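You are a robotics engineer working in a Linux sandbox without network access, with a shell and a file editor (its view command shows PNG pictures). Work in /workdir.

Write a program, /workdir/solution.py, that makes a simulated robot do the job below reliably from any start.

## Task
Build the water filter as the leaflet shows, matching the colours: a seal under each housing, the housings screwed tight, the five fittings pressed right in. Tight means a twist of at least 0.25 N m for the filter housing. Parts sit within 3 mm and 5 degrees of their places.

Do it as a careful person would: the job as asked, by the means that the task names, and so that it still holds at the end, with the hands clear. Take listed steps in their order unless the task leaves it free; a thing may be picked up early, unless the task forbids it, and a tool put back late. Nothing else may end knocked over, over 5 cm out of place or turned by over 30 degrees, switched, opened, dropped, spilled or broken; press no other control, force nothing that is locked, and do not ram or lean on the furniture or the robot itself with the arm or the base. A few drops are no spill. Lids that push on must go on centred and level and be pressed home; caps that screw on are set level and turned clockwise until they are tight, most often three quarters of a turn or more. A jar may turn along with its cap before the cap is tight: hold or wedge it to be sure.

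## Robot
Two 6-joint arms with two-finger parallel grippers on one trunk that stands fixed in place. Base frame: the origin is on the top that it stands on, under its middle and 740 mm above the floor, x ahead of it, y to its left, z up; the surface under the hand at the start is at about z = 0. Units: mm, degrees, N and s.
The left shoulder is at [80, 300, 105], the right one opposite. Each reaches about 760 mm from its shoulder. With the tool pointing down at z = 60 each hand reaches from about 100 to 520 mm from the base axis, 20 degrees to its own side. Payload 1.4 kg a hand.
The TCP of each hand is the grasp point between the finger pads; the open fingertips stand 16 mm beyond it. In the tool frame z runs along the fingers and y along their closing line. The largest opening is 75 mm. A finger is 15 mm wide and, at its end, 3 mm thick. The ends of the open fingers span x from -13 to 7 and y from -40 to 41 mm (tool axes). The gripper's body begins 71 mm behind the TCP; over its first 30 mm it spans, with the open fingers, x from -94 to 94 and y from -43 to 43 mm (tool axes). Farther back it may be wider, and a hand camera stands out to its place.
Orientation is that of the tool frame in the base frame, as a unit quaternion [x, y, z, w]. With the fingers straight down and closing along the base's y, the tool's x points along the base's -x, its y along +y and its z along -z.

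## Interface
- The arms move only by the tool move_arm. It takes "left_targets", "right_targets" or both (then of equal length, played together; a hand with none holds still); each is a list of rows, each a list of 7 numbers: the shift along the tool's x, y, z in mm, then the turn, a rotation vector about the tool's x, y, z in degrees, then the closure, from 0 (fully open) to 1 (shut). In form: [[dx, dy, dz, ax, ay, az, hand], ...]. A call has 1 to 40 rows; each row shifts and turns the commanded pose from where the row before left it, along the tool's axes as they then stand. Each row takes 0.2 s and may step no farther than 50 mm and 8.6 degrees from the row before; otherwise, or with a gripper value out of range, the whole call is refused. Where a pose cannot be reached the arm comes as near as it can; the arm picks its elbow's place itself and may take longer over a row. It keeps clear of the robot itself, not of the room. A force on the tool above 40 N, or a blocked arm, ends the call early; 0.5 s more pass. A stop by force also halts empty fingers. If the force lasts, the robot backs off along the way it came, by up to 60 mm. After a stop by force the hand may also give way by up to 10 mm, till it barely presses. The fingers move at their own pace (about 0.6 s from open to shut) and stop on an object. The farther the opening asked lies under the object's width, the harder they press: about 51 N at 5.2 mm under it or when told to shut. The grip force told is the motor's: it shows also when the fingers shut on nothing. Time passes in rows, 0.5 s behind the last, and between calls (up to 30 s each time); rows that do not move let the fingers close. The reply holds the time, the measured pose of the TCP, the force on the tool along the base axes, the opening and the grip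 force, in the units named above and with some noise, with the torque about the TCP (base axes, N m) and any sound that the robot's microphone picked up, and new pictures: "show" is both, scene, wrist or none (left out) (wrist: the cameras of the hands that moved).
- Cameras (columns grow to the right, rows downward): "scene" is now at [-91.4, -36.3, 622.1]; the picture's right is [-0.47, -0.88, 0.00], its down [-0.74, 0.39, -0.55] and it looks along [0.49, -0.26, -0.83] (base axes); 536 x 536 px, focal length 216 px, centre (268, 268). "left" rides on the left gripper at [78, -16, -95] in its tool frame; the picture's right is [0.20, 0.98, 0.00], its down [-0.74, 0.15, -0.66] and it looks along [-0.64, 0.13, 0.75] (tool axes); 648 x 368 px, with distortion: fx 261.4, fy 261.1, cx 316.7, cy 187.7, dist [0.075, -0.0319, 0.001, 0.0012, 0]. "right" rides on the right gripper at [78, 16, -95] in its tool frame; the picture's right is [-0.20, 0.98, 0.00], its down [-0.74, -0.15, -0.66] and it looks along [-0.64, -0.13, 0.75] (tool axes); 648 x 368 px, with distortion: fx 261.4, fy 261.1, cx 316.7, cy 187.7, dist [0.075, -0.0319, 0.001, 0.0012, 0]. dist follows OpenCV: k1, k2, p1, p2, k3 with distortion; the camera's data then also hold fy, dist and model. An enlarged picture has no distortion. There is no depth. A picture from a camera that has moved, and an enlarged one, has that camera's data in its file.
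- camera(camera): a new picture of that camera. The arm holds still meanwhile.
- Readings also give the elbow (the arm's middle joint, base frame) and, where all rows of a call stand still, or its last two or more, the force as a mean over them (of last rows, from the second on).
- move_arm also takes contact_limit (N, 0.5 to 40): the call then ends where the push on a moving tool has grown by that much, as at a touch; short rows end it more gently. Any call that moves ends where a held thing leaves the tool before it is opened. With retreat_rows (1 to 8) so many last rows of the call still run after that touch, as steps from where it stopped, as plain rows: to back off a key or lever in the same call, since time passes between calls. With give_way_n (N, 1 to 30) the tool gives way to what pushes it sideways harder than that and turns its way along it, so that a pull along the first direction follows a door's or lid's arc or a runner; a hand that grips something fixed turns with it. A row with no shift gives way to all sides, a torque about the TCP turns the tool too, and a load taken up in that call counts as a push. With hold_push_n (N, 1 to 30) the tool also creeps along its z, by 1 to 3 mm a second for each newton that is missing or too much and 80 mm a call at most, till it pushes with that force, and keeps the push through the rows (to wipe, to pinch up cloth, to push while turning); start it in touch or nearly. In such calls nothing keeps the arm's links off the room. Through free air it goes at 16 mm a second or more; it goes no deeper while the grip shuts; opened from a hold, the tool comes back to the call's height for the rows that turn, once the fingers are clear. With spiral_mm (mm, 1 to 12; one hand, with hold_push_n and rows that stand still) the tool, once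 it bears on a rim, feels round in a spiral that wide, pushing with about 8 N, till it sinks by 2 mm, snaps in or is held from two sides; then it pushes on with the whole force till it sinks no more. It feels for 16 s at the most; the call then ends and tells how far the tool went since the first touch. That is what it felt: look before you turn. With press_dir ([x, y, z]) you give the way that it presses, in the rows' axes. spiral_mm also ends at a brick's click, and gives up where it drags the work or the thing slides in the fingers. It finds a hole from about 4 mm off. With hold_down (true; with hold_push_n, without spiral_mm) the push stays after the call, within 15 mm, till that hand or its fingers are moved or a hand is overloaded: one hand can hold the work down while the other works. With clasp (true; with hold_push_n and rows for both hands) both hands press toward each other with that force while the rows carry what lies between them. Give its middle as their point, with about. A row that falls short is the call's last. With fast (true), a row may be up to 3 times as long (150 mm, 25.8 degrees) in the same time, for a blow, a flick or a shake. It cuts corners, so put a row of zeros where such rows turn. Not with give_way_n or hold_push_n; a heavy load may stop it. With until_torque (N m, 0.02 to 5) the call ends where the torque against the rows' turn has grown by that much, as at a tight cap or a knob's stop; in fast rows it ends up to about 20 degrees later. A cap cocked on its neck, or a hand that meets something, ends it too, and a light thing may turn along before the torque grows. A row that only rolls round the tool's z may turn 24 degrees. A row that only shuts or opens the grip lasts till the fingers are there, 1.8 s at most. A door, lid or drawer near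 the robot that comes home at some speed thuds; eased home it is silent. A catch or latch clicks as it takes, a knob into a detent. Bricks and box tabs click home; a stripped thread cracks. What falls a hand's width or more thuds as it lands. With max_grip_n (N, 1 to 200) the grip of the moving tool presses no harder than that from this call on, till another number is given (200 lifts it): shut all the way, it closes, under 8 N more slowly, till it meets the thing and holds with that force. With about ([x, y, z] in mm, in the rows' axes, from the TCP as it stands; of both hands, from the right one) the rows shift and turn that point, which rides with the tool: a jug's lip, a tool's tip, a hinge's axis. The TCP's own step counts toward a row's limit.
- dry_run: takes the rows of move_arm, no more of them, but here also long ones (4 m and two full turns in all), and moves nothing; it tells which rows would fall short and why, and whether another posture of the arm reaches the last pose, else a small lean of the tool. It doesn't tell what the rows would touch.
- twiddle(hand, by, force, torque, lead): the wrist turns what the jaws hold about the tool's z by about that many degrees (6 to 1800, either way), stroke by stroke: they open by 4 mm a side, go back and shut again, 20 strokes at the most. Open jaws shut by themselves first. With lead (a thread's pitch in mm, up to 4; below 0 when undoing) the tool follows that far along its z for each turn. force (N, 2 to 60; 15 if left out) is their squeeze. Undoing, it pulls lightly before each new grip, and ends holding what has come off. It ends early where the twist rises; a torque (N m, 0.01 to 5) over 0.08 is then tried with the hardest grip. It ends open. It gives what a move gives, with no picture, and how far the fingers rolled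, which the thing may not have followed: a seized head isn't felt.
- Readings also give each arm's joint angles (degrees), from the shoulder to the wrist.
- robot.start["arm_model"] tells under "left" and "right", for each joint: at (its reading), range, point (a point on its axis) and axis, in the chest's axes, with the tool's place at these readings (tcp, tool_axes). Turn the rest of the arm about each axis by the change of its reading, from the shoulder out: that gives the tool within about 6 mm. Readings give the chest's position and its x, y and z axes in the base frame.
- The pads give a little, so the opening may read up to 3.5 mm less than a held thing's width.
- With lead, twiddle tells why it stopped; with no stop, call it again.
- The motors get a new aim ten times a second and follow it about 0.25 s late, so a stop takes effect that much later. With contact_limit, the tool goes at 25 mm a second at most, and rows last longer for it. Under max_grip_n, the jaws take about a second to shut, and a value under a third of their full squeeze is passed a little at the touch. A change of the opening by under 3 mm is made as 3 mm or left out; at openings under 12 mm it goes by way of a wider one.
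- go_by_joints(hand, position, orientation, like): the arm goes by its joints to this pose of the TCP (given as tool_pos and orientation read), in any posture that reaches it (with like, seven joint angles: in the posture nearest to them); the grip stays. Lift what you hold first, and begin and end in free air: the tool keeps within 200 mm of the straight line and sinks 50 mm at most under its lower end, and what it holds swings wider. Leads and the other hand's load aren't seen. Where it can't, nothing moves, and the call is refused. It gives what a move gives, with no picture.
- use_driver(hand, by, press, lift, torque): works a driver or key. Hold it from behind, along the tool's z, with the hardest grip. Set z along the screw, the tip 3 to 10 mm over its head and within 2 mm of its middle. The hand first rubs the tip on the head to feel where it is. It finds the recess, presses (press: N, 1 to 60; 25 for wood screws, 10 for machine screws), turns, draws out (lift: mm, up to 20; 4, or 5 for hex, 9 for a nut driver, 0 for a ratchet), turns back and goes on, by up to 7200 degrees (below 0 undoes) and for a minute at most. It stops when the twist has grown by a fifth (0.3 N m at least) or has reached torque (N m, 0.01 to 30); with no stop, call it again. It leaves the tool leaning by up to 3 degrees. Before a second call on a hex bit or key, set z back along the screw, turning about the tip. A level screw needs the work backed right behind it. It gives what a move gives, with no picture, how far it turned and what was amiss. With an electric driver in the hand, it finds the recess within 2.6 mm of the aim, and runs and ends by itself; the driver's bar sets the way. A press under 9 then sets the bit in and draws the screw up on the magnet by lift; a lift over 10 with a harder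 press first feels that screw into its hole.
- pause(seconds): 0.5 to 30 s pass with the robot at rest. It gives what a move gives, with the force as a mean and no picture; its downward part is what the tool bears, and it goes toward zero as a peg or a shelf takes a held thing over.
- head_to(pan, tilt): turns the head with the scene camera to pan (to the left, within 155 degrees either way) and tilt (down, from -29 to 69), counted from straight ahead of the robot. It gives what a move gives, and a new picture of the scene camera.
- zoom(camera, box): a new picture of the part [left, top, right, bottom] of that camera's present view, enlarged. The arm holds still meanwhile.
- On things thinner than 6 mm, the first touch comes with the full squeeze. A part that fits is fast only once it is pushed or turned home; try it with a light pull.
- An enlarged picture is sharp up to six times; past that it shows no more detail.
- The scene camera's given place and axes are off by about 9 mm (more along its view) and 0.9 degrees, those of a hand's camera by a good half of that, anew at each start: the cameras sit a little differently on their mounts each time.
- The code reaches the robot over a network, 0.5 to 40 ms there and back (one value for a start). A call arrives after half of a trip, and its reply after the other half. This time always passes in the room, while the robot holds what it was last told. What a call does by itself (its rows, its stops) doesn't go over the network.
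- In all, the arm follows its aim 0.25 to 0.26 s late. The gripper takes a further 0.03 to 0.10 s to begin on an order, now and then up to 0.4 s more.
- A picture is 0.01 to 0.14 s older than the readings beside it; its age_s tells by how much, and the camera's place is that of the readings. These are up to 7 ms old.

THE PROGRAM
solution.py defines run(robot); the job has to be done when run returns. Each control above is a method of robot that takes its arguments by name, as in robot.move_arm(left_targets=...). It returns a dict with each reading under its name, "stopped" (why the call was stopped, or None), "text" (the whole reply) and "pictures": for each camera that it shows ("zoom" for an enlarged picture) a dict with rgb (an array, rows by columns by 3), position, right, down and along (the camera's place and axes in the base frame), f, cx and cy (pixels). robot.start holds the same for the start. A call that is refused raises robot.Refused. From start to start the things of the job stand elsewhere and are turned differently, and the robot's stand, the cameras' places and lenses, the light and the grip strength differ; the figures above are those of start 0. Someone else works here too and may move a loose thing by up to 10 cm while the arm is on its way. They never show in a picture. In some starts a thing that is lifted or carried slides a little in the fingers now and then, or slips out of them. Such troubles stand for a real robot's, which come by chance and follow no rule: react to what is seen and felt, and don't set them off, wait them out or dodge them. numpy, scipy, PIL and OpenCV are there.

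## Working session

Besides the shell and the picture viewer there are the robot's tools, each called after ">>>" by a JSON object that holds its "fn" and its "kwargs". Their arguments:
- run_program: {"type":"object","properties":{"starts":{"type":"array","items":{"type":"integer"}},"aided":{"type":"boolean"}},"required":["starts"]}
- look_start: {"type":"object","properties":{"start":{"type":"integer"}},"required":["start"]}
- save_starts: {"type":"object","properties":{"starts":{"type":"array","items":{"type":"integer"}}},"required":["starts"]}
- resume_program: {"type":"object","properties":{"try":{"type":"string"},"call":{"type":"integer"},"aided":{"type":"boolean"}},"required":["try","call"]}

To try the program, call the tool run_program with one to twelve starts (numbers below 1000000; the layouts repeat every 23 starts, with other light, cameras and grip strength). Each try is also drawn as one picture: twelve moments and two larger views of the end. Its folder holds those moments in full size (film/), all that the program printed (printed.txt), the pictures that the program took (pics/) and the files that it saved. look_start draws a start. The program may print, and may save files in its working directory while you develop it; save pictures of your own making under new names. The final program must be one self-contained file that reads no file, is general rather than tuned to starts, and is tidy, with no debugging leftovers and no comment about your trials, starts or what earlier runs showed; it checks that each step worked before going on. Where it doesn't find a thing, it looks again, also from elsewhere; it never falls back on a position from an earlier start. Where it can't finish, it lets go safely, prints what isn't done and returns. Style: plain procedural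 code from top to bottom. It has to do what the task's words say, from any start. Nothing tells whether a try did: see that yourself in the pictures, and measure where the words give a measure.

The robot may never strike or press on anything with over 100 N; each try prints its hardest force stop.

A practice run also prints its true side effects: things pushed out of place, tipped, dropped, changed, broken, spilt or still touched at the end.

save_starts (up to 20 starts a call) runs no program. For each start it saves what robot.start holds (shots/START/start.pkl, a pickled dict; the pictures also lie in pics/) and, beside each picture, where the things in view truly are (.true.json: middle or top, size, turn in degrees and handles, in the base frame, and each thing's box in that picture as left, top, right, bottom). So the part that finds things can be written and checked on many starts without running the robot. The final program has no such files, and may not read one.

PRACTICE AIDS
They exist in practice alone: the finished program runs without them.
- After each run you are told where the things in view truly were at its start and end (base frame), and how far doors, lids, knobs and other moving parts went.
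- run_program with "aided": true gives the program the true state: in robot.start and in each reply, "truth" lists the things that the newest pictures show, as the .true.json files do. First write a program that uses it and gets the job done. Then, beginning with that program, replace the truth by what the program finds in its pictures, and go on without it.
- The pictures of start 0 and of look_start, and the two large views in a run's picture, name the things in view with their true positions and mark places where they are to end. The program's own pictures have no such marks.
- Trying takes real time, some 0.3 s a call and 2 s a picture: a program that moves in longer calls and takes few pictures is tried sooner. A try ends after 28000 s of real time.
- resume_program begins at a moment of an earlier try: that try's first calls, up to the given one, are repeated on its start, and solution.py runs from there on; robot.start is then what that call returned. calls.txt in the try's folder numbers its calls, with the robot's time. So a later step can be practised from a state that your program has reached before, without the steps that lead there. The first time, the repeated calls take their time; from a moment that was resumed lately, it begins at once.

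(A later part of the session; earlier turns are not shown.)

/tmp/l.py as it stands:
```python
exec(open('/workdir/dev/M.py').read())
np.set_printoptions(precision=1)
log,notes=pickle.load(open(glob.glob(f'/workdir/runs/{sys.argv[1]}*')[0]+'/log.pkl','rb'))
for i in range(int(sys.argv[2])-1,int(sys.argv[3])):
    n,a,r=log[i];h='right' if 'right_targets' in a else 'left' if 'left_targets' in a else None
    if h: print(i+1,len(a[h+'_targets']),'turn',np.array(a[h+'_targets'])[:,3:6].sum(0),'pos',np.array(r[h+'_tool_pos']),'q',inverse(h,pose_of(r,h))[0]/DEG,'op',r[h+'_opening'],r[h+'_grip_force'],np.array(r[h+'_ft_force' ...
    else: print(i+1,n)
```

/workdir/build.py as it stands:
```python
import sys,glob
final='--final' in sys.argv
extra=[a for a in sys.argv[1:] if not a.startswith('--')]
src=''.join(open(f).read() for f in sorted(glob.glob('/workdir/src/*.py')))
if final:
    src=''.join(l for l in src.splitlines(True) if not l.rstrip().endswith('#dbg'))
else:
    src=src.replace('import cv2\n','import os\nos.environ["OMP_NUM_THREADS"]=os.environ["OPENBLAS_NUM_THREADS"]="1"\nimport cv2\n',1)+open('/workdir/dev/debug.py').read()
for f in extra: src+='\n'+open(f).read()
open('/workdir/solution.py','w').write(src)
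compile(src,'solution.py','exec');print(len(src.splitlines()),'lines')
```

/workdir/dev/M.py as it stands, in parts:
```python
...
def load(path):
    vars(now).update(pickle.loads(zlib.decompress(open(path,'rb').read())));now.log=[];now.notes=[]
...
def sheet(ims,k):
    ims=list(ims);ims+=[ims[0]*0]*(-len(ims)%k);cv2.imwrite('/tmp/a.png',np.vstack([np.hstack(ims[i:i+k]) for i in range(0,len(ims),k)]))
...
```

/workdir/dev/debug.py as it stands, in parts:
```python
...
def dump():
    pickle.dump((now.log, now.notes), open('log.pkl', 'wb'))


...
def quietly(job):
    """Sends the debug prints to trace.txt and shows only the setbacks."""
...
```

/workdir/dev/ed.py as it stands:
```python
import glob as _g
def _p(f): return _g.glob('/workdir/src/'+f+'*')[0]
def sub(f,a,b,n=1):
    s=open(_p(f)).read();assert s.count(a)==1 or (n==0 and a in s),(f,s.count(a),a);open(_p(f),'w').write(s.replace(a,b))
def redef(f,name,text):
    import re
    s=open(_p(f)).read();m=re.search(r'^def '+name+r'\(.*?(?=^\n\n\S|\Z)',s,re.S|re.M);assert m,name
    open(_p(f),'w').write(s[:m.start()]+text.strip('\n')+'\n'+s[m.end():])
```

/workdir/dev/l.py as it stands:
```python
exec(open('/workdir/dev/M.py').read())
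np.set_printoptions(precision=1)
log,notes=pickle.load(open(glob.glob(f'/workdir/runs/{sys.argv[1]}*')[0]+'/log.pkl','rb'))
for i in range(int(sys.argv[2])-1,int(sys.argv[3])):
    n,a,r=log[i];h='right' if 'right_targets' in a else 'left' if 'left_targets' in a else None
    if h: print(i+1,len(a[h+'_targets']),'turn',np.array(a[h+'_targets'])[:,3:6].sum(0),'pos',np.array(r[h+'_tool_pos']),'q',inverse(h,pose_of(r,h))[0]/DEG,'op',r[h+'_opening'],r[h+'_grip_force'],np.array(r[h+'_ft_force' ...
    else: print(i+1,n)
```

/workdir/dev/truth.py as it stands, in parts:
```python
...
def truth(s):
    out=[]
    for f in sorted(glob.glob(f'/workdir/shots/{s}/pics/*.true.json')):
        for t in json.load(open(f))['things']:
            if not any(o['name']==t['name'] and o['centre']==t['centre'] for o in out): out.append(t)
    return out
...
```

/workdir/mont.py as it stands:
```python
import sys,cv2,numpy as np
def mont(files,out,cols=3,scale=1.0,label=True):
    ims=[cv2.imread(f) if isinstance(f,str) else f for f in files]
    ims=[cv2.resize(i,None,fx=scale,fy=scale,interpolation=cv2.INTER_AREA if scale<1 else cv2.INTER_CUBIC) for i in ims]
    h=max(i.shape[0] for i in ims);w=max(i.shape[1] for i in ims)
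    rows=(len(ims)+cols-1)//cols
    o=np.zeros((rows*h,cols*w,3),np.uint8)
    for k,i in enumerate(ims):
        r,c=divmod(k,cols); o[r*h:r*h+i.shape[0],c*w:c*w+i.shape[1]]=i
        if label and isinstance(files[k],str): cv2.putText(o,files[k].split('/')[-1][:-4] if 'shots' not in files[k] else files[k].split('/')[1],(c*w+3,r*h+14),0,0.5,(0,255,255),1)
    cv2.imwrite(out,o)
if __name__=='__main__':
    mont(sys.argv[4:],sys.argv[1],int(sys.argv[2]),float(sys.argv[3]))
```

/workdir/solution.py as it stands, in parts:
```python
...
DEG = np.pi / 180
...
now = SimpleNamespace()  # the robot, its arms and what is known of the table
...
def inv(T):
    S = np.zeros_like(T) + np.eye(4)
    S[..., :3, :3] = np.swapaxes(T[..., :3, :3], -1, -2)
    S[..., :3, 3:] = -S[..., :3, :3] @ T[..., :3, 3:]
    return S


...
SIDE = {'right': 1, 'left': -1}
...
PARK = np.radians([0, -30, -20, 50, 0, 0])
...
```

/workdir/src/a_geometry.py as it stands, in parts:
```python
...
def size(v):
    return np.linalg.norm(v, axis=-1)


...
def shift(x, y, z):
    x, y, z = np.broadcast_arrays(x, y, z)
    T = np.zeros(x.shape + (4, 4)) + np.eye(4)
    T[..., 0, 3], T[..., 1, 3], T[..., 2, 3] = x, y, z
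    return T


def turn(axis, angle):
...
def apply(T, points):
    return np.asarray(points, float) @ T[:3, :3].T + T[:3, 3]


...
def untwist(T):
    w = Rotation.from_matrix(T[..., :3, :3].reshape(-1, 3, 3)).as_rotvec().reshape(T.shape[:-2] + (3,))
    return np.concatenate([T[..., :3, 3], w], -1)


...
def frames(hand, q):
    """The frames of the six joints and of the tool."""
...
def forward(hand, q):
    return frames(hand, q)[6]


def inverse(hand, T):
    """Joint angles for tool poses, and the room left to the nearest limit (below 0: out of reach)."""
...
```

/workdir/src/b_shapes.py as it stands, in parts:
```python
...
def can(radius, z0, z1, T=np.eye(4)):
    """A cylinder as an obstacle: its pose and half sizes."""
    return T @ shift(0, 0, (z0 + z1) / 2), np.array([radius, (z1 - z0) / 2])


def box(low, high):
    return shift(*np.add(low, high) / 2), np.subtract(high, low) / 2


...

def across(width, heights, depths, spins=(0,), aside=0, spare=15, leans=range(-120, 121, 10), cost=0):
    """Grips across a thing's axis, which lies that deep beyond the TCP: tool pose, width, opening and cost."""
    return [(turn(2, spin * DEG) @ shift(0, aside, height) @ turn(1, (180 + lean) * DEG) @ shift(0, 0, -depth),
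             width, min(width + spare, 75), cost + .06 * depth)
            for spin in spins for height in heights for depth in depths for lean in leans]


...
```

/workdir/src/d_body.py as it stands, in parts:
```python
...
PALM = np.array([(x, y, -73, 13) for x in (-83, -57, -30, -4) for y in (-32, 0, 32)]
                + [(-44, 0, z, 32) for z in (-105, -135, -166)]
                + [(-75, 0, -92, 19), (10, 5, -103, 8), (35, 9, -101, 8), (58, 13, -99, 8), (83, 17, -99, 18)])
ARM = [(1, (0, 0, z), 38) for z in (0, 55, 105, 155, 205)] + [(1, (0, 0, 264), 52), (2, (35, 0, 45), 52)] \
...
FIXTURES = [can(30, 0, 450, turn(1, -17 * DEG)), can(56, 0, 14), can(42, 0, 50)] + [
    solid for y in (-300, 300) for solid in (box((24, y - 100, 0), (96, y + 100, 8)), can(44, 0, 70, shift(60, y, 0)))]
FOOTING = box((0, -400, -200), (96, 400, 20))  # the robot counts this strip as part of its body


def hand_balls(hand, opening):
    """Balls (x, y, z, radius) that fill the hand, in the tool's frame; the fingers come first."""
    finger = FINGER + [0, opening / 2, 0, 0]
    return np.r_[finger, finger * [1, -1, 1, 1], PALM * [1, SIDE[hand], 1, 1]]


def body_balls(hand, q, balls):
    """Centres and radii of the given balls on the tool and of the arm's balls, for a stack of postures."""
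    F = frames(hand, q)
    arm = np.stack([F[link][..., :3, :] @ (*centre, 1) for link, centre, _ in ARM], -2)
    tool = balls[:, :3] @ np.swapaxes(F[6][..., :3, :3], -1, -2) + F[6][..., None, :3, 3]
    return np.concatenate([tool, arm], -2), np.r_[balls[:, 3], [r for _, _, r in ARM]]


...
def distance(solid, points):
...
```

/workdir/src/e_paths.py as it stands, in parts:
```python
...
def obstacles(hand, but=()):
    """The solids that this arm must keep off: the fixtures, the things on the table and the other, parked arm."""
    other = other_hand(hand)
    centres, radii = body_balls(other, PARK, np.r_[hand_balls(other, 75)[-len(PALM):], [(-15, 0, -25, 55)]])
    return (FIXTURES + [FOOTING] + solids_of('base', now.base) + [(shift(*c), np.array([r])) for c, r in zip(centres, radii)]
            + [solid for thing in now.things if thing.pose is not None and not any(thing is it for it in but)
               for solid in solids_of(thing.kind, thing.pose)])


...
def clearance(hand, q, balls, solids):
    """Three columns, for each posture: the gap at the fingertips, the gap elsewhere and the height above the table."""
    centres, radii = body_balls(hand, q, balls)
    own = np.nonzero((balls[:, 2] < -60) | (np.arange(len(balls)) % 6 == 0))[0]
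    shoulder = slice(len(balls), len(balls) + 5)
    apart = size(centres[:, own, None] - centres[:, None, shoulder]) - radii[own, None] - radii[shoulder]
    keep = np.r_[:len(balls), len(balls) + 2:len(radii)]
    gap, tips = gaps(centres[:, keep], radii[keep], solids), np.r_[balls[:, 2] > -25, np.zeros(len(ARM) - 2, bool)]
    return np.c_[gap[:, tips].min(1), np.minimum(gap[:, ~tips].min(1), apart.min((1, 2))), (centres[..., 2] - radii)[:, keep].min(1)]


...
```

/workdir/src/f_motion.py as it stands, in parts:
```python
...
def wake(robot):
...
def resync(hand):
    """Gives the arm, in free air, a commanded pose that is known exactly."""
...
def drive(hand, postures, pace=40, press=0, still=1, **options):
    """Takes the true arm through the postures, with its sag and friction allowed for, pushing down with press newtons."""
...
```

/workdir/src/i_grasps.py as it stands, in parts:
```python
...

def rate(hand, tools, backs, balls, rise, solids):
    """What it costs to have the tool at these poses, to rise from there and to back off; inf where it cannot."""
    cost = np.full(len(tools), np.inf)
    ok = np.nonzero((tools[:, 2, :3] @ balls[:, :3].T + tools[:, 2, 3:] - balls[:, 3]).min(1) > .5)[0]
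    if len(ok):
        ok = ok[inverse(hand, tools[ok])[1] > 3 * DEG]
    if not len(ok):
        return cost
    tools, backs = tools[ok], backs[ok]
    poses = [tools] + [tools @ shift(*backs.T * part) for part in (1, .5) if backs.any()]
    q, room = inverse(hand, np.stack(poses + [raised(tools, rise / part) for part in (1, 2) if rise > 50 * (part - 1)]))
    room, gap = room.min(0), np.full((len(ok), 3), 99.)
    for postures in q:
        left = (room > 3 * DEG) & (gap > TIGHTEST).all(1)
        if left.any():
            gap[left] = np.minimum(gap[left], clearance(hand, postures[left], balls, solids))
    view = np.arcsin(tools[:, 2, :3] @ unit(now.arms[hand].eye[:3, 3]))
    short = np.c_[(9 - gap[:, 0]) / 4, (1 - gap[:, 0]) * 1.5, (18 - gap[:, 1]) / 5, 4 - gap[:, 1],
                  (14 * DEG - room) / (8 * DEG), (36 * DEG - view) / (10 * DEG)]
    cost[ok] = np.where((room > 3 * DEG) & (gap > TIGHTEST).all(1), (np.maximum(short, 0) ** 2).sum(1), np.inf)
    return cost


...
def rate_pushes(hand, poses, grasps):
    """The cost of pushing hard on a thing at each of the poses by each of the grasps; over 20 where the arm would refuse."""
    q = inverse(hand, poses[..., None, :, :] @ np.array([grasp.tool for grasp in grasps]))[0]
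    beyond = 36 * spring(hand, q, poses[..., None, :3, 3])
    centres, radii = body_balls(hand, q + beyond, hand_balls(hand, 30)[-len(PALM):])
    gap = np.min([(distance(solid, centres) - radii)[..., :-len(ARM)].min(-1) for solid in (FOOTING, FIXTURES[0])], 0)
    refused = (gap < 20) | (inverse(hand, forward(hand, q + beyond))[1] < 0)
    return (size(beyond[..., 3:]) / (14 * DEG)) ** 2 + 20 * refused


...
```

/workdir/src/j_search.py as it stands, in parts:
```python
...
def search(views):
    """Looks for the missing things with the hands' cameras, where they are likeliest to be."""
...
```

```bash
cd /workdir && cut -c1-150 runs/034_start22/trace.txt | grep -v "^right_\|^left_\|^  held" | head -120
```

```text
PLAN 925 bung 11.4 left [ 486.2 -115.6   10.1]   [ 0.8  0.  -0.6] [-19.2   0.   28.6] [  0   0 -28]
  travel 926 8.9 [-0.1  2.8  0.9]
  seen 929 bung 1.02 0.99 [ 486.9 -118.6    9. ] [ 0.7 -2.9 -1. ] [-0.  1.  0.]
PLAN 930 bung 15.4 right [ 486.9 -118.6    9. ] relay  [1.  0.  0.2] [-24.6   0.    8.2] [  0   0 -28]
  seen 934 bung 0.96 1.00 [ 485.1 -116.6    8.9] [-1.8  2.  -0.1] [-0.  1.  0.]
  at 939 [-0.  -1.6  0.7] [-0.1 -0.7  1.6]
  grip 940 20.0 20.5 [-0.5 -1.5  1. ] [0.9 0.1 3.3]
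  LAY 942 15.2 [275.3  83.8  10. ] [-1.   0.2  0. ]
  seen 948 bung 0.96 0.99 [254.4  81.6  11.1] [-5.1 -4.6  1.1] [-1.   0.2  0. ]
PLAN 949 bung 9.2 right [254.4  81.6  11.1]   [ 0.9  0.  -0.5] [-21.7   0.   25. ] [  0   0 -28]
  seen 953 bung 0.98 1.00 [256.   81.   11.3] [ 1.6 -0.6  0.1] [-1.   0.2  0. ]
  at 957 [ 1.5  0.2 -2.8] [-2.6 -1.2  6.6]
  grip 958 20.0 20.5 [ 2.2 -1.1 -1.2] [-3.  -2.3  4.2]
SEAT 960 bung 4.9 270
== 960 held bung cpu 14 t 2111
  off 962 base 0.60 [0.5 3.5 1.1] [-1.1 -4.6 25.5] [0.1 0.4] [-1.4  0.9  2.2]
  off 964 base 0.59 [0.3 3.9 1.4] [-1.4 -1.  21.8] [0.6 0.8] [ 1.  -2.6 -0.1]
  BASE MOVED 970 0.50 [-8.  -2.4 -3.2 -1.1  0.8  0.9]
  off 970 base 0.50 [ 0.7 -0.5 -2.3] [ 4.3 -2.3 14.2] [-2.5 -0.5] [-2.3 -0.8 13.1]
  MISS 970 next [0. 0. 0.]
  BASE MOVED 972 0.53 [ 3.9  2.8  1.3 -0.1  0.3 -0.9]
  off 972 base 0.53 [ 0.  -0.1  1.4] [-1.7  0.8 20.6] [ 0.1 -0.1] [ 1.1 -0.1 -2.8]
  off 978 base 0.55 [-0.7  2.1 -2. ] [ 2.7 -3.5 14.5] [-2.6 -0.2] [-1.7 -1.5 14.2]
  MISS 978 next [0. 0. 0.]
  off 980 base 0.58 [-0.1 -0.2  1.3] [-0.6  0.2 21.8] [-0.2  0.3] [ 0.6 -0.4 -1.3]
  off 986 base 0.57 [-0.5  1.2 -1.9] [-0.3 -0.3  5.5] [-0.8 -0. ] [-1.  -1.5 12.2]
STOP 989  148.4, 37.6, 149.0, -80.7]
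right hand out of reach, approached as far as the arm can: row 12 (row 12: the arm would meet the robot's body; short by 3.0 mm and 0.0 degrees)
right joints allow a turn about the tool's [ 2.1 -1.9  0. ] [ 3.7  2.  -3.2  7.5  0.6  6.8]
Setback: the right arm was out of reach
   at 989 ['mount', 'let_go', 'drive', 'send']
STOP 990 0, 148.4, 37.6, 149.0, -80.7]
right hand out of reach, approached as far as the arm can: row 1 (row 1: the arm would meet the robot's body; short by 8.0 mm and 2.0 degrees)
right joints allow a turn about the tool's [ 2.1 -1.6  0.8] [ 1.3 -7.9 -2.6  8.4 -0.6 -1.2]
Setback: the right arm was out of reach
   at 990 ['withdraw', 'drive', 'send']
PLAN 991 bung 1.4 right [ 239.1 -115.2   55.6]   [ 0.2  0.  -1. ] [-4.3  0.  37.1] [  0   0 -28]
  seen 996 bung 0.63 1.00 [ 239.6 -120.1   55.9] [ 0.5 -4.9  0.2] [0. 0. 1.]
  at 998 [0.1 0.8 1.8] [-0.4  0.3  1.6]
  grip 999 20.0 20.5 [ 0.2 -0.8  1.6] [-0.5  1.2  2.7]
SEAT 1001 bung 0.9 240
== 1001 held bung cpu 18 t 2200
  off 1003 base 0.45 [ 0.2 -2.   0.8] [-0.4  2.5 26.2] [ 0.5 -0.4] [-0.3  0.6  1.1]
  off 1005 base 0.43 [-0.3 -2.1  0.7] [ 0.4 -1.1 22. ] [ 0.7 -0.3] [ 0.4  1.6 -0.1]
  off 1009 base 0.37 [-1.7 -1.  -1.1] [-0.1 -0.   5.4] [ 0.2 -0.7] [-1.4  1.2 14.6]
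  push 1010 16 False [ 0.6  0.4 -4.1] [-1.4 -0.5 19.4]
  push 1011 21 False [-0.6  0.9 -1. ] [-1.1 -1.  23.2]
  push 1012 25 False [-1.4  2.2  0.8] [ 0.6 -0.6 25.8]
  push 1013 29 True [-2.5  1.5  4.5] [ 0.   0.1 25.4]
  measured 1017 0.86 base 0.38 [   0.1    0.     0.3    0.1    0.3 -113.8]
== 1017 mounted bung cpu 21 t 2226
== 1017 done bung cpu 21 t 2226
PLAN 1018 gauge 27.2 right [ 600.1 -362.4   18.4]   [-0.6  0.  -0.8] [20.6  0.  35.5] [  0   0 -33]
  seen 1022 gauge 0.74 0.88 [ 598.8 -366.3   14.1] [-1.3 -3.9 -4.3] [0. 0. 1.]
  at 1024 [-2.2  1.5 -0.8] [-4.7  0.4 -0.5]
  grip 1025 32.6 34 [-5.   0.3 -0.4] [-0.9 -0.5  0.6]
SEAT 1027 gauge 7.2 90
== 1027 held gauge cpu 24 t 2247
  BASE MOVED 1029 0.71 [ 4.   0.5  1.1 -0.   0.1  0. ]
  off 1029 base 0.71 [ 0.  -0.   1.2] [-2.5  2.7 25.2] [-0.3  0.1] [-1.1  0.3  0.9]
  off 1031 base 0.76 [ 0.2 -0.4  1.4] [-0.8 -1.1 21. ] [-0.2  0.3] [-0.5  2.9  0.8]
  off 1036 base 0.68 [-2.4  1.  -0.5] [ 0.6 -0.5  5.8] [ 0.2 -0.1] [-1.3 -0.1 12.4]
  push 1037 16 False [-1.9 -0.1 -3.4] [-0.7 -1.3 19.1]
  push 1038 21 False [ 2.2 -1.8 -0.8] [-1.8 -1.9 22.4]
  push 1039 25 False [ 4.  -3.   0.1] [-3.   0.7 23.9]
  push 1040 29 True [ 6.7 -2.4  2.9] [-0.2 -1.2 23.8]
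  measured 1044 0.54 base 0.70 [ -0.1  -0.2   0.4  -0.1   0.9 105.3]
== 1044 mounted gauge cpu 26 t 2281
== 1044 done gauge cpu 26 t 2281
PLAN 1045 elbow 51.1 right [ 489.7 -258.3    8.9] relay odd [ 0.8  0.6 -0.1] [-21.6 -16.1  11. ] [  0   0 -40]
  seen 1049 elbow 0.93 0.92 [ 487.9 -262.2    7.8] [-1.8 -3.9 -1.1] [-1.  0.  0.]
PLAN 1050 elbow 52.4 right [ 487.9 -262.2    7.8] relay odd [ 0.7  0.7 -0.1] [-21.1 -16.7  13. ] [  0   0 -40]
  seen 1052 elbow 0.86 0.89 [ 488.1 -261.7    7.1] [ 0.3  0.5 -0.7] [-1.  0.  0.]
PLAN 1053 elbow 52.7 right [ 488.1 -261.7    7.1] relay odd [ 0.8  0.7 -0. ] [-22.6 -16.4  11.4] [  0   0 -40]
  seen 1056 elbow 0.90 0.91 [ 488.3 -261.7    6.8] [ 0.2 -0.  -0.3] [-1.  0.  0.]
  at 1059 [ 0.2 -0.7 -2.4] [ 0.2 -0.4  1.1]
  grip 1060 27.5 30.527447828058744 [ 0.  -0.4 -2.4] [3.6 0.1 4.2]
  LAY 1062 44.2 [ 164.1 -111.4    8.9] [-0.5 -0.9  0. ]
  seen 1068 elbow 0.83 0.93 [ 153.8 -128.4    9.6] [0.2 0.6 0.7] [-0.5 -0.9 -0. ]
PLAN 1069 elbow 44.7 left [ 153.8 -128.4    9.6] relay  [-1.   0.   0.2] [30.5 -7.6  4.6] [  0   0 -28]
  travel 1070 8.0 [-0.2  2.4  0. ]
  seen 1074 elbow 0.71 0.91 [ 153.6 -132.2    8.9] [-0.2 -3.8 -0.6] [-0.4 -0.9 -0. ]
  at 1076 [ 0.  -0.8 -1.4] [1.1 0.8 0.7]
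  grip 1077 32.2 33 [ 0.  -0.6 -0.6] [-0.5  6.9  0.6]
  LAY 1079 44.1 [ 168.8 -120.1    8.9] [-0.8 -0.6  0. ]
  seen 1085 elbow 0.72 0.93 [ 154.6 -133.3    8.8] [ 1.6 -0.2 -0.1] [-0.7 -0.7 -0. ]
PLAN 1086 elbow 45.3 left [ 154.6 -133.3    8.8] relay  [-1.   0.   0.2] [30.5 -7.6  4.6] [  0   0 -28]
  seen 1090 elbow 0.76 0.92 [ 152.8 -133.8    8.7] [-1.8 -0.5 -0. ] [-0.8 -0.6 -0. ]
PLAN 1091 elbow 45.2 left [ 152.8 -133.8    8.7] relay  [-1.   0.   0.2] [30.5 -7.6  7.1] [  0   0 -28]
  seen 1093 elbow 0.71 0.91 [ 153.  -133.6    9. ] [0.1 0.2 0.2] [-0.8 -0.6 -0. ]
  at 1095 [-0.2  1.  -2. ] [ 0.6 -0.2  0.8]
  grip 1096 32.2 33 [-0.9  0.5 -0.4] [ 2.1 -3.2  2.6]
  LAY 1098 45.2 [181.4 -61.1   8.9] [-1. -0.  0.]
  seen 1104 elbow 0.73 0.91 [161.1 -62.4   8.9] [ 0.2 -1.1 -0. ] [-1. -0. -0.]
PLAN 1105 elbow 12.0 left [161.1 -62.4   8.9]   [ 0.9  0.  -0.5] [-26.8   7.6  28. ] [  0   0 -28]
  seen 1109 elbow 0.77 0.92 [164.  -62.6   8.8] [ 2.9 -0.2 -0.1] [-1.  0. -0.]
  at 1111 [-1.7 -0.3 -0.5] [-2.1 -1.   2.9]
  grip 1112 32.6 33 [-1.8 -1.7 -0.3] [-1.   1.6  2.1]
SEAT 1114 elbow 8.2 270
== 1114 held elbow cpu 52 t 2414
  off 1116 base 0.51 [-0.4  0.5  0.3] [ 1.1 -0.5 26.4] [-0.3  0.3] [-1.5  1.3 -0.1]
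  off 1118 base 0.54 [-0.7  0.5 -0.5] [ 0.6  0.7 23.8] [-0.   0.1] [2.2 2.1 0.1]
STOP 1123 ht_ft_force: [0.4, -0.8, -0.2]
left joints allow a turn about the tool' [-0.7  1.6  5. ] [ -0.3   3.2   1.4  -1.3 -11.2  -0.2]
Setback: the left arm was out of reach
   at 1123 ['insert', 'drive', 'send']
Setback: the elbow has to be brought in anew
   at 1125 ['mount']
STOP 1127 _ft_force: [-0.8, -0.2, -0.2]
left joints allow a turn about the tool's [ 6.2 -3.5 -3.9] [-1.8 -3.8 -4.   9.5 -0.2 -0.9]
Setback: the left arm was out of reach
   at 1127 ['withdraw', 'drive', 'send']
SEAT 1127 elbow 8.5 270
== 1127 held elbow cpu 54 t 2440
  off 1131 base 0.43 [-10.5  -1.6  -0.4] [12.   0.9 27.1] [-0.3  0.1] [-0.7 -0.8  0.7]
Setback: the base is not to be seen
   at 1133 ['insert', 'offset_from']
Setback: the elbow has to be brought in anew
   at 1135 ['mount']
SEAT 1137 elbow 8.9 270
```

```bash
cd /workdir && cat > /tmp/e2.py <<'E'
import re
def go(robot):
    wake(robot)
    for hand in SIDE:
        resync(hand); drive(hand,[PARK])
    out=[]
    def probe(hand,Ts,closure):
        arm=now.arms[hand];qq,room=inverse(hand,Ts)
        if room[0]<0: return
        a=qq[0];qs=np.r_[arm.aim+(a-arm.aim)*np.linspace(0,1,9)[:,None],qq[1:]]
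        P=forward(hand,np.array(qs)); rows=[[*map(float,untwist(inv(a)@b)/[1,1,1,DEG,DEG,DEG]),closure] for a,b in zip(P,P[1:])]
        try: r=robot.dry_run(**{hand+'_targets':rows})['text']
        except robot.Refused as e: r='REFUSED '+str(e)
        out.append((hand,np.array(qs),r,closure))
    for y in (-60,-120,-170,120):
        for x in (0,40,80,120,160,200):
            hand='left' if y<0 else 'right'
            probe(hand,shift(x,y,150-np.arange(33)*7)@turn(2,-SIDE[hand]*-np.pi/2)@turn(1,np.pi),1.)
    # leaning hand as at the sockets, sinking
    for hand in SIDE:
      for y in (-8,-62,-116,-170,-224):
        for x in (220,250,280):
          for lean in (50,60):
            for yaw in (0,30*SIDE[hand]):
              probe(hand,shift(x,y,130-np.arange(33)*5)@turn(2,yaw*DEG)@turn(1,np.pi-lean*DEG)@turn(2,np.pi),.73)
    pickle.dump(out,open('probe.pkl','wb'))
def run(robot):
    quietly(lambda: go(robot))
E
python build.py /tmp/e2.py; python dev/l.py 034_start22 986 990 | cut -c1-150;python dev/l.py 034_start22 1122 1127 | cut -c1-150
```

```text
2046 lines
986 camera
987 5 turn [1.6 9.  2.7] pos [ 228.1 -110.5   69.8] q [ 89.2  -2.   60.8  29.1 -59.5 -87.9] op 19.6 56.7 [-5.8  0.  -0.6] [0.1, 0.13, -0.03]  []
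988 1 turn [0. 0. 0.] pos [ 229.8 -111.6   69.8] q [ 88.7  -1.9  60.8  29.  -59.5 -87.9] op 30.8 0.0 [-0.8 -0.5 -1.3] [0.04, -0.02, -0.02]  []
989 14 turn [-1.1 -0.1 -0.8] pos [ 217.4 -113.2   75.1] q [ 92.3  -1.5  58.4  37.7 -59.  -80.6] op 30.8 0.0 [ 2.1 -1.9  0. ] [0.04, 0.0, 0.02]  []
990 9 turn [2.2 0.3 0. ] pos [ 217.4 -113.2   75.1] q [ 92.3  -1.5  58.4  37.7 -59.  -80.6] op 30.8 0.2 [ 2.1 -1.6  0.8] [0.0, -0.04, 0.01]  []
1122 11 turn [-0.1 -0.1 -0. ] pos [228.8  -4.7  90.9] q [-89.7  18.3  31.8  39.2  61.3  87.3] op 32.2 57.0 [0.4 0.2 2. ] [0.05, -0.01, 0.0]  []
1123 18 turn [ 2.5 -9.   3.2] pos [227.8  -4.2  81.9] q [-90.1  20.5  32.6  37.5  63.   86.9] op 32.2 57.9 [-0.7  1.6  5. ] [0.06, 0.01, 0.01]  []
1124 camera
1125 5 turn [-0.6 -0.5 -0.6] pos [227.   -5.3  83.3] q [-90.1  20.4  31.4  39.5  61.8  86.5] op 32.2 57.1 [ 3.3 -0.2 -1. ] [-0.06, -0.19, -0.02]  []
1126 camera
1127 8 turn [ 0.4 -3.2  0.8] pos [218.9  -6.9  85.6] q [-91.2  20.1  29.3  43.8  59.4  82.9] op 32.2 56.3 [ 6.2 -3.5 -3.9] [-0.08, -0.33, 0.06]  []
```

>>> {"fn": "resume_program", "kwargs": {"try": "031_start22", "call": 1}}

```text
start 22: the program ran to its end; ended at 14 s after 53 calls; force stops 0; side effects: none; picture: runs/035_start22/film.png
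truly, at the start (base frame, mm): filter base middle [293.0, -115.0, 27.0], turned -90.0 degrees; seal ring middle [426.0, -28.0, 19.0], turned 90.0 degrees; sediment cartridge middle [138.0, -73.0, 48.0], turned 131.0 degrees; seal ring middle [426.0, -115.0, 19.0], turned 90.0 degrees; carbon cartridge middle [512.0, 23.0, 48.0], turned 30.0 degrees; seal ring middle [426.0, -202.0, 19.0], turned 90.0 degrees; resin cartridge middle [273.0, 86.0, 48.0], turned -132.0 degrees; filter housing middle [144.0, 61.0, 28.0], turned -22.0 degrees; filter housing middle [362.0, 106.0, 28.0], turned 146.0 degrees; filter housing middle [475.0, 154.0, 28.0], turned 40.0 degrees; inlet elbow middle [499.0, -261.0, 8.0], turned -90.0 degrees; pressure gauge middle [609.0, -357.0, 19.0], turned -109.0 degrees; drain bung middle [494.0, -111.0, 11.0], turned -88.0 degrees; tap knob middle [413.0, -408.0, 15.0], turned -66.0 degrees; swan spout middle [258.0, -360.0, 75.0], turned -90.0 degrees; pilot nozzle middle [398.0, 300.0, 38.0], turned 90.0 degrees
truly, at the end (base frame, mm): filter base middle [293.0, -115.0, 27.0], turned -90.0 degrees; seal ring middle [426.0, -28.0, 19.0], turned 90.0 degrees; sediment cartridge middle [138.0, -73.0, 48.0], turned 131.0 degrees; seal ring middle [426.0, -115.0, 19.0], turned 90.0 degrees; carbon cartridge middle [512.0, 23.0, 48.0], turned 30.0 degrees; seal ring middle [426.0, -202.0, 19.0], turned 90.0 degrees; resin cartridge middle [273.0, 86.0, 48.0], turned -132.0 degrees; filter housing middle [144.0, 61.0, 28.0], turned -22.0 degrees; filter housing middle [362.0, 106.0, 28.0], turned 146.0 degrees; filter housing middle [475.0, 154.0, 28.0], turned 40.0 degrees; inlet elbow middle [499.0, -261.0, 8.0], turned -90.0 degrees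; pressure gauge middle [609.0, -357.0, 19.0], turned -109.0 degrees; drain bung middle [494.0, -111.0, 11.0], turned -88.0 degrees; tap knob middle [413.0, -408.0, 15.0], turned -66.0 degrees; swan spout middle [258.0, -360.0, 75.0], turned -90.0 degrees
 calls 4 cpu 2
```

```bash
cd /workdir && cat > /tmp/t.py <<'E'
exec(open('/workdir/dev/M.py').read())
import re
out=pickle.load(open('/workdir/runs/035_start22/probe.pkl','rb'))
for i,(hand,qs,r,c) in enumerate(out):
    m=re.search(r'\(row (\d+): (.*?); short by ([\d.]+)',r)
    k=int(m[1]) if m else 40;F=frames(hand,qs[k])
    print(i,hand[0],k,m[2][-12:] if m else r[:12],(qs[k]/DEG).round(),'j5',F[4][:3,3].round(),'tcp',F[6][:3,3].round(),'heel',apply(F[6],(-83,0,-73)).round())
E
python /tmp/t.py | sed 's/\. / /g; s/\.]/]/g; s/  */ /g' | head -70
```

```text
0 r 29 robot's body [ 89 21 38 30 -50 -91] j5 [64 -8 98] tcp [220 -8 25] heel [111 -8 8]
1 r 21 robot's body [ 91 20 37 36 -60 -88] j5 [ 54 -8 110] tcp [220 -8 65] heel [115 -8 30]
2 r 40 every row is [ 83 30 42 9 -50 -100] j5 [94 -8 43] tcp [250 -8 -30] heel [141 -8 -47]
3 r 31 robot's body [ 85 27 42 13 -60 -99] j5 [84 -8 60] tcp [250 -8 15] heel [145 -8 -20]
4 r 40 every row is [ 78 30 43 2 -48 -109] j5 [124 -8 43] tcp [280 -8 -30] heel [171 -8 -47]
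5 r 40 every row is [ 80 36 44 -8 -58 -110] j5 [114 -8 15] tcp [280 -8 -30] heel [175 -8 -65]
6 r 35 robot's body [ 89 18 53 17 -50 -92] j5 [ 64 -62 68] tcp [220 -62 -5] heel [111 -62 -22]
7 r 21 robot's body [ 91 10 50 33 -60 -87] j5 [ 54 -62 110] tcp [220 -62 65] heel [115 -62 30]
8 r 40 every row is [ 82 24 56 0 -49 -103] j5 [ 94 -62 43] tcp [250 -62 -30] heel [141 -62 -47]
9 r 40 every row is [ 84 31 56 -8 -60 -101] j5 [ 84 -62 15] tcp [250 -62 -30] heel [145 -62 -65]
10 r 40 every row is [ 75 24 57 -8 -48 -113] j5 [124 -62 43] tcp [280 -62 -30] heel [171 -62 -47]
11 r 40 every row is [ 77 32 59 -21 -58 -114] j5 [114 -62 15] tcp [280 -62 -30] heel [175 -62 -65]
12 r 37 robot's body [ 89 13 67 9 -50 -92] j5 [ 64 -116 58] tcp [ 220 -116 -15] heel [ 111 -116 -32]
13 r 28 robot's body [ 92 9 64 20 -60 -86] j5 [ 54 -116 75] tcp [ 220 -116 30] heel [ 115 -116 -5]
14 r 40 every row is [ 79 17 70 -9 -49 -106] j5 [ 94 -116 43] tcp [ 250 -116 -30] heel [ 141 -116 -47]
15 r 40 every row is [ 83 28 70 -21 -59 -105] j5 [ 84 -116 15] tcp [ 250 -116 -30] heel [ 145 -116 -65]
16 r 30 robot's body [ 88 -11 76 23 -50 -93] j5 [ 64 -170 93] tcp [ 220 -170 20] heel [ 111 -170 3]
17 r 25 robot's body [ 93 -7 75 27 -60 -85] j5 [ 54 -170 90] tcp [ 220 -170 45] heel [ 115 -170 10]
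18 r 35 robot's body [ 75 -2 82 -6 -48 -112] j5 [ 94 -170 68] tcp [ 250 -170 -5] heel [ 141 -170 -22]
19 r 29 robot's body [ 80 -4 82 -6 -58 -110] j5 [ 84 -170 70] tcp [ 250 -170 25] heel [ 145 -170 -10]
20 r 8 robot's body [ 87 -50 63 73 -50 -95] j5 [ 64 -224 203] tcp [ 220 -224 130] heel [ 111 -224 113]
21 r 8 robot's body [ 95 -43 68 73 -60 -81] j5 [ 54 -224 175] tcp [ 220 -224 130] heel [ 115 -224 95]
22 l 29 robot's body [-89 23 34 31 50 91] j5 [64 -8 98] tcp [220 -8 25] heel [111 -8 8]
23 l 21 robot's body [-91 22 32 37 60 88] j5 [ 54 -8 110] tcp [220 -8 65] heel [115 -8 30]
24 l 40 every row is [-84 33 38 12 50 100] j5 [94 -8 43] tcp [250 -8 -30] heel [141 -8 -47]
25 l 31 robot's body [-86 29 38 15 60 99] j5 [84 -8 60] tcp [250 -8 15] heel [145 -8 -20]
26 l 40 every row is [-78 32 39 5 49 108] j5 [124 -8 43] tcp [280 -8 -30] heel [171 -8 -47]
27 l 40 every row is [-80 38 40 -5 59 109] j5 [114 -8 15] tcp [280 -8 -30] heel [175 -8 -65]
28 l 40 robot's body [-89 41 21 27 50 91] j5 [ 64 -62 43] tcp [220 -62 -30] heel [111 -62 -47]
29 l 32 robot's body [-91 39 20 32 60 88] j5 [ 54 -62 55] tcp [220 -62 10] heel [115 -62 -25]
30 l 40 every row is [-85 40 23 21 50 98] j5 [ 94 -62 43] tcp [250 -62 -30] heel [141 -62 -47]
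31 l 40 every row is [-86 45 23 16 60 98] j5 [ 84 -62 15] tcp [250 -62 -30] heel [145 -62 -65]
32 l 40 every row is [-80 40 24 15 49 105] j5 [124 -62 43] tcp [280 -62 -30] heel [171 -62 -47]
33 l 40 every row is [-82 44 25 7 59 107] j5 [114 -62 15] tcp [280 -62 -30] heel [175 -62 -65]
34 l 32 robot's body [-89 44 3 42 50 91] j5 [ 64 -116 83] tcp [ 220 -116 10] heel [ 111 -116 -7]
35 l 26 robot's body [-91 44 2 45 60 88] j5 [ 54 -116 85] tcp [ 220 -116 40] heel [ 115 -116 5]
36 l 34 robot's body [-85 44 5 35 50 97] j5 [ 94 -116 73] tcp [ 250 -116 0] heel [ 141 -116 -17]
37 l 28 robot's body [-87 44 5 35 60 97] j5 [ 84 -116 75] tcp [ 250 -116 30] heel [ 145 -116 -5]
38 l 40 every row is [-81 48 6 25 49 104] j5 [ 124 -116 43] tcp [ 280 -116 -30] heel [ 171 -116 -47]
39 l 35 robot's body [-83 48 8 22 59 105] j5 [ 114 -116 40] tcp [ 280 -116 -5] heel [ 175 -116 -40]
40 l 12 he other arm [-89 49 -30 71 50 91] j5 [ 64 -170 183] tcp [ 220 -170 110] heel [ 111 -170 93]
41 l 8 he other arm [-91 50 -30 71 60 89] j5 [ 54 -170 175] tcp [ 220 -170 130] heel [ 115 -170 95]
42 l 17 he other arm [-86 48 -24 60 50 96] j5 [ 94 -170 158] tcp [ 250 -170 85] heel [ 141 -170 68]
43 l 9 he other arm [-87 48 -25 62 60 96] j5 [ 84 -170 170] tcp [ 250 -170 125] heel [ 145 -170 90]
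44 l 26 he other arm [-82 51 -18 47 49 102] j5 [ 124 -170 113] tcp [ 280 -170 40] heel [ 171 -170 23]
45 l 18 he other arm [-83 49 -17 47 59 103] j5 [ 114 -170 125] tcp [ 280 -170 80] heel [ 175 -170 45]
46 l 10 he other arm [-84 67 -61 73 59 102] j5 [ 114 -224 165] tcp [ 280 -224 120] heel [ 175 -224 85]
```

```bash
cd /workdir && cat > /tmp/t.py <<'E'
exec(open('/workdir/dev/M.py').read())
import re
out=[o[:3]+((o[3],) if len(o)>3 else (0,)) for r in ('031','032','035') for o in pickle.load(open(f'/workdir/runs/{r}_start22/probe.pkl','rb'))]
def G(hand,qs,c):
    b=hand_balls(hand,75*(1-c));n=len(b);C,R=body_balls(hand,qs,b);keep=np.r_[:n,n+3:len(R)]
    g=np.array([(distance(s,C[:,keep])-R[keep]) for s in FIXTURES])
    own=(size(C[:,:n,None]-C[:,None,n:n+5])-R[:n,None]-R[n:n+5]).min((1,2))
    return np.c_[g[0].min(1),g[1:3].min((0,2)),g[[3,5]].min((0,2)),g[[4,6]].min((0,2)),own],keep[g.min(0).argmin(1)]-n
rows=[];good=[]
for hand,qs,r,c in out:
    m=re.search(r'\(row (\d+): (.*?); short by ([\d.]+)',r);k=int(m[1]) if m else 41
    g,w=G(hand,qs,c);good.append(g[:k])
    if m and 'body' in m[2] and g[k-1].min()>8: rows.append(np.r_[g[k-1],w[k-1]])
rows=np.array(rows).round().astype(int)
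for j,name in enumerate('post foot plate can own'.split()):
    s=rows[rows[:,:5].argmin(1)==j];print(name,' '.join(f'{a[j]}/{a[5]}' for a in s[np.argsort(s[:,j])]))
    print('   good min',np.sort(np.concatenate(good)[:,j])[[0,5,20,50]].round())
print(rows[rows[:,:5].min(1)>22])
E
python /tmp/t.py
```

```text
post 9/-1 9/-57 10/-6 10/-66 10/12 10/10 11/12 11/12 12/-21 12/-25 12/-91 12/12 12/-18 12/-91 12/-1 13/9 14/8 14/-1 14/-91 14/8 14/-1 15/-62 15/10 15/-62 16/-1 16/-1 16/10 16/-25 16/-67 17/-62 17/-38 17/10 17/-1 19/-6 19/-1 19/10 19/-49 19/-25 19/-6 20/10 21/-25 22/-1 22/-1 22/-91 23/8 24/-21 24/-6 24/-6 35/-1
   good min [-9. -4.  1.  7.]
foot 9/12 10/-6 12/-1 12/-58 12/-1 13/-1 13/-1 13/-1 13/-6 13/-6 15/-87 15/-60 15/-50 16/-6 18/-63 18/-1 18/-53 19/-18 25/-7 25/-7 26/-62
   good min [-8. -2.  8. 13.]
plate 18/-55 20/-54 20/12 25/-54 25/-54 27/-7 29/-5 38/12 40/12 53/-26
   good min [ 2.  6. 20. 30.]
can 18/-1 19/-25 35/12 40/12 40/12
   good min [ 3. 19. 20. 43.]
own 11/-1 11/-91 13/-1 13/-91 19/-29 32/-1 37/-18 41/-18 43/-1 44/-1 67/-54
   good min [ 4. 13. 32. 43.]
[[181 154  76  90  67 -54]
 [ 97  70  53 109  68 -26]
 [ 77  59  25  65 242 -54]
 [ 39  26 131 151 184 -62]
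 [265 287 172 111  44  -1]
 [200 174  50  49  43  -1]
 [142 147 135  78  32  -1]
 [145 138  25  58 257 -54]
 [ 24  32 128 145 162 -21]
 [ 35  36  58  81 238  -1]
 [ 69  77  49  35 211  12]
 [ 23  69  59  54 211   8]
 [ 30  25 135 145 187  -7]
 [ 24  29 139 146 185  -6]
 [102  81  27  57  49  -7]
 [ 91  72  29  56  46  -5]
 [156 194 124  83  41 -18]
 [128 171 105  68  37 -18]
 [ 30  25 121 144 197  -7]
 [ 24  31 127 144 195  -6]
 [ 72  66  41  40 234  12]
 [ 65  63  42  40 223  12]
 [ 88  79  38  46 240  12]
 [ 83  74  40  43 235  12]]
```

```bash
cd /workdir && python - <<'E'
exec(open('/workdir/dev/ed.py').read())
sub('d',"FOOTING = box((0, -400, -200), (96, 400, 20))  # the robot counts this strip as part of its body\n",
"""# The fixtures with the room that the robot keeps round them by itself.
BODY = [can(46, 0, 450, turn(1, -17 * DEG)), can(66, -200, 52)] + [
    solid for y in (-300, 300) for solid in (box((8, y - 122, -200), (112, y + 122, 28)), can(64, 0, 90, shift(60, y, 0)))]
""")
sub('e',"FIXTURES + [FOOTING] +","BODY +")
sub('e',"- radii[own, None] - radii[shoulder]\n","- radii[own, None] - radii[shoulder] - 12\n")
sub('i',"for solid in (FOOTING, FIXTURES[0])], 0)","for solid in BODY], 0)")
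sub('i',"(distance(solid, centres) - radii)[..., :-len(ARM)].min(-1)","np.delete(distance(solid, centres) - radii, len(PALM) + np.arange(3), -1).min(-1)")
sub('i',"refused = (gap < 20)","refused = (gap < 8)")
sub('i',"def rate(hand, tools, backs, balls, rise, solids):","def rate(hand, tools, backs, balls, rise, solids):")
sub('i',"(36 * DEG - view) / (10 * DEG)]","(36 * DEG - view) / (20 * DEG)]")
sub('b',"leans=range(-120, 121, 10), cost=0):","leans=(*range(-120, 121, 10), -45, 45), cost=0):")
E
cat dev/t10.py dev/truth.py
```

```text
# planning statistics on truth layouts
exec(open('dev/M.py').read());exec(open('dev/fake.py').read());cv2.setNumThreads(1)
def seat_for(kind, colour=None):
    if kind in SOCKETS: return SimpleNamespace(pose=SOCKETS[kind][0] @ shift(0, 0, SOCKET_TOP - 15), rise=24, short=1.5)
    rise, short = {'seal': (28, 10), 'housing': (104, 10)}.get(kind, (32, 0))
    return SimpleNamespace(pose=NECKS[colour] @ shift(0, 0, DECK), rise=rise, short=short)
print({k:len(v) for k,v in GRASPS.items()})
def lean(g): return '%d/w%d/o%d'%(np.degrees(np.arctan2(g.tool[2,0],-g.tool[2,2])),g.width,g.opening)
for d,w,tr,D in pickle.load(open(f'/tmp/world{sys.argv[1]}.pkl','rb')):
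    fake_world(w);out=d[-8:]+': ';t0=time.time()
    R=[t for t in now.things if t.kind=='rack'][0];R.pose=levelled(R.pose)
    if R.pose[0,0]<0: R.pose=R.pose@turn(2,np.pi)
    now.things.append(SimpleNamespace(kind='spout',pose=R.pose@shift(-83.5,-29.7,8.5)@turn(2,-90*DEG)@turn(0,3*DEG),seat=None))
    now.things=[t for t in now.things if t.kind!='board' or size(t.pose[:2,3]-R.pose[:2,3])>60]
    tall=now.fields[0][2]==0;tall[CELLS[:,0,0]>740]=0;n,gr,st,_=cv2.connectedComponentsWithStats(tall.astype(np.uint8));new=CELLS[...,0]>740
    for k in range(1,n):
        i,j=np.nonzero(gr==k);front=j[i<i.min()+12];new[i.min():,front.min():front.max()+1]=1
    now.fields[0]=(450,.6,cv2.distanceTransform(1-new.astype(np.uint8),cv2.DIST_L2,5)*CELL);now.wall-=3
    for t in now.things: t.trouble=dict(left=0,right=0)
    far=sorted(NECKS,key=lambda c:-min(size((now.base@NECKS[c])[:2,3]-(60,y)) for y in(-300,300)))
    for kind,col in [('seal',c) for c in far]+[(c,c) for c in far]+[('housing',c) for c in far]+[(k,None) for k in('bung','gauge','elbow','spout','knob')]:
        ts=[t for t in now.things if t.kind==kind and not t.seat];seat=seat_for(kind,col)
        if not ts:
            out+=f'{kind[:3]}:missing ';now.things.append(SimpleNamespace(kind=kind,pose=now.base@seat.pose,seat=seat));continue
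        pl=plan_fetch(ts,seat)
        if pl and pl.cost<3 and kind not in SOCKETS: t=pl.thing
        elif pl is None:
            t=ts[0];out+=f'{kind[:3]}:NONE(pick %.0f seat %.0f) '%(min(rate_picks(h,t,t.pose,GRASPS[kind]).min() for h in SIDE),min(rate_seats(h,t,seat,GRASPS[kind]).min() for h in SIDE))
        else: t=pl.thing;out+=f'{kind[:3]}:{pl.cost:.0f}{pl.hand[0]}{"*" if pl.place is not None else ""}{"o"*pl.grasp.odd}'+(f'({lean(pl.grasp)} p{rate_picks(pl.hand,t,t.pose,[pl.grasp]).min():.0f}) ' if pl.cost>14 else ' ')
        t.pose,t.seat=now.base@seat.pose,seat
    print(out,'%.0fs'%(time.time()-t0),flush=True)
import json,glob
def truth(s):
    out=[]
    for f in sorted(glob.glob(f'/workdir/shots/{s}/pics/*.true.json')):
        for t in json.load(open(f))['things']:
            if not any(o['name']==t['name'] and o['centre']==t['centre'] for o in out): out.append(t)
    return out
if __name__=='__main__':
  for s in range(23):
    T=truth(s);o=f'{s:2d} '
    for n,k in [('filter base','B'),('inlet elbow','E'),('drain bung','b'),('tap knob','K'),('gauge','G'),('swan spout','S'),('filter housing','H'),('cartridge','C')]:
        for t in T:
            if n in t['name']: o+='%s(%d,%d%s) '%(k,t['centre'][0],t['centre'][1],',%d'%t['yaw'] if k=='B' or (k=='H' and t['tilt']==90) else '')
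    print(o)
```

```bash
cd /workdir && ls /tmp/world*.pkl && (timeout 560 python dev/t10.py 0 > /tmp/o0 2>&1 & timeout 560 python dev/t10.py 1 > /tmp/o1 2>&1; wait; cat /tmp/o0 /tmp/o1)
```

```text
/tmp/world0.pkl
/tmp/world1.pkl
{'seal': 14, 'yellow': 101, 'black': 101, 'orange': 101, 'housing': 110, 'elbow': 270, 'gauge': 162, 'bung': 162, 'knob': 81, 'spout': 631}
8_start0: hou:4r hou:8l* bun:14r*(-100/w20/o35 p1) gau:NONE(pick inf seat 1) elb:55r*o(83/w43/o57 p8) spo:6r kno:29r*o(-7/w41/o54 p15)  16s
8_start2: hou:9r bun:14r*(-100/w20/o35 p1) gau:missing elb:26r(49/w33/o48 p18) spo:9r kno:28r*o(-97/w33/o48 p14)  24s
9_start1: hou:5r* bun:7r gau:missing elb:45r*(99/w33/o48 p1) spo:5r kno:6r  9s
_start12: hou:4l hou:7r* bun:12l* gau:1r elb:missing spo:7r kno:11r*  13s
_start17: ora:missing hou:5l hou:missing bun:15r*(-100/w20/o35 p1) gau:missing elb:NONE(pick inf seat 1) spo:7r kno:19r*(-100/w28/o43 p5)  11s
_start20: hou:8r* hou:7l* bun:24r*(59/w20/o35 p13) gau:missing elb:missing spo:6r kno:27r*o(-127/w33/o45 p14)  16s
9_start3: hou:5r* hou:8l* bun:missing gau:NONE(pick inf seat 0) elb:NONE(pick inf seat 1) spo:5r kno:missing  11s
{'seal': 14, 'yellow': 101, 'black': 101, 'orange': 101, 'housing': 110, 'elbow': 270, 'gauge': 162, 'bung': 162, 'knob': 81, 'spout': 631}
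_start13: ora:missing hou:6l* hou:10r* bun:15r*(99/w20/o35 p5) gau:6r elb:NONE(pick inf seat 1) spo:9r kno:25r*o(63/w32/o45 p13)  22s
8_start4: hou:8l* bun:45r*(80/w20/o35 p1) gau:1r elb:19r*(-110/w33/o48 p1) spo:7r kno:NONE(pick inf seat 0)  12s
_start10: hou:5r* hou:9l* bun:8r gau:NONE(pick inf seat 1) elb:NONE(pick inf seat 1) spo:6r kno:20r*o(-88/w33/o48 p7)  20s
_start14: hou:6r* hou:9r* bun:1r gau:0l elb:66r*o(-59/w36/o45 p18) spo:6r kno:15r*(89/w28/o43 p6)  13s
_start19: hou:6l hou:6l* bun:11r* gau:missing elb:58r*o(75/w42/o54 p12) spo:9r kno:12r*  15s
_start22: hou:7r* hou:8l* bun:7l gau:43r(-45/w34/o49 p40) elb:51r*o(83/w30/o45 p7) spo:5r kno:NONE(pick inf seat 0)  17s
9_start8: hou:4r hou:10r* bun:11r* gau:missing elb:65r*o(-132/w32/o42 p16) spo:8r kno:43r*o(84/w31/o39 p22)  11s
```

```bash
cd /workdir && cat > /tmp/t.py <<'E'
exec(open('/workdir/dev/M.py').read())
exec(open('/workdir/dev/truth.py').read().split("if __name__")[0])
ims=[]
for s in range(23):
    T=truth(s);im=np.full((330,390,3),235,np.uint8)
    def P(x,y): return (int(195-(y+130)*.4),int(320-(x-0)*.44))
    def P(x,y): return (int(150-y*.42),int(320-x*.42))
    def rect(T4,hx,hy,col): cv2.polylines(im,[np.array([P(*apply(T4,(a*hx,b*hy,0))[:2]) for a,b in((1,1),(1,-1),(-1,-1),(-1,1))])],True,col,1)
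    for t in T:
        c=t['centre'];n=t['name'];F=shift(c[0],c[1],0)@turn(2,t['yaw']*DEG)
        if 'base' in n: rect(F,135,68,(0,0,0))
        elif 'housing' in n: cv2.circle(im,P(*c[:2]),12,(255,150,0),1)
        elif 'cartridge' in n: cv2.circle(im,P(*c[:2]),7,(100,100,100),1)
        elif 'seal' in n: cv2.circle(im,P(*c[:2]),12,(0,0,200),1)
        else:
            col={'inlet':(255,0,0),'press':(0,0,0),'drain':(0,0,255),'tap k':(0,160,0),'swan ':(200,0,200)}.get(n[:5],(0,200,200))
            cv2.circle(im,P(*c[:2]),5,col,-1)
            if 'swan' in n: rect(shift(c[0],c[1],0)@shift(112,29.7,0),112,47,(0,120,180))
            if n[:5] in('inlet','press','drain','tap k'): cv2.putText(im,'%d'%t['tilt'],(P(*c[:2])[0]+6,P(*c[:2])[1]),0,.35,col,1)
    for y in(300,-300): cv2.circle(im,P(60,y),18,(0,0,0),2)
    cv2.putText(im,str(s),(5,20),0,.7,(0,0,255),2);cv2.rectangle(im,(0,0),(389,329),(0,0,0),1);ims.append(im)
sheet(ims,5)
print(truth(0)[10:])
E
python /tmp/t.py | cut -c1-900
```

```text
[{'name': 'inlet elbow', 'centre': [468.0, -449.0, 8.0], 'size': [18.0, 33.0, 41.0], 'yaw': 57.0, 'tilt': 90, 'foot_top_z': [-2.0, 19.0]}, {'name': 'pressure gauge', 'centre': [588.0, -579.0, 19.0], 'size': [34.0, 34.0, 37.0], 'yaw': -166.0, 'tilt': 0, 'foot_top_z': [0.0, 37.0]}, {'name': 'drain bung', 'centre': [501.0, -388.0, 11.0], 'size': [21.0, 21.0, 32.0], 'yaw': 149.0, 'tilt': 90, 'foot_top_z': [0.0, 21.0]}, {'name': 'tap knob', 'centre': [164.0, -310.0, 15.0], 'size': [30.0, 30.0, 38.0], 'yaw': 177.0, 'tilt': 90, 'foot_top_z': [0.0, 30.0]}, {'name': 'swan spout', 'centre': [258.0, -560.0, 75.0], 'size': [20.0, 75.0, 136.0], 'yaw': -90.0, 'tilt': 3, 'foot_top_z': [5.0, 145.0]}, {'name': 'jet manifold', 'centre': [430.0, 300.0, 13.0], 'size': [190.0, 18.0, 26.0], 'yaw': -90.0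, 'tilt': 0, 'foot_top_z': [0.0, 26.0], 'box': [199, 95, 419, 163]}]
```

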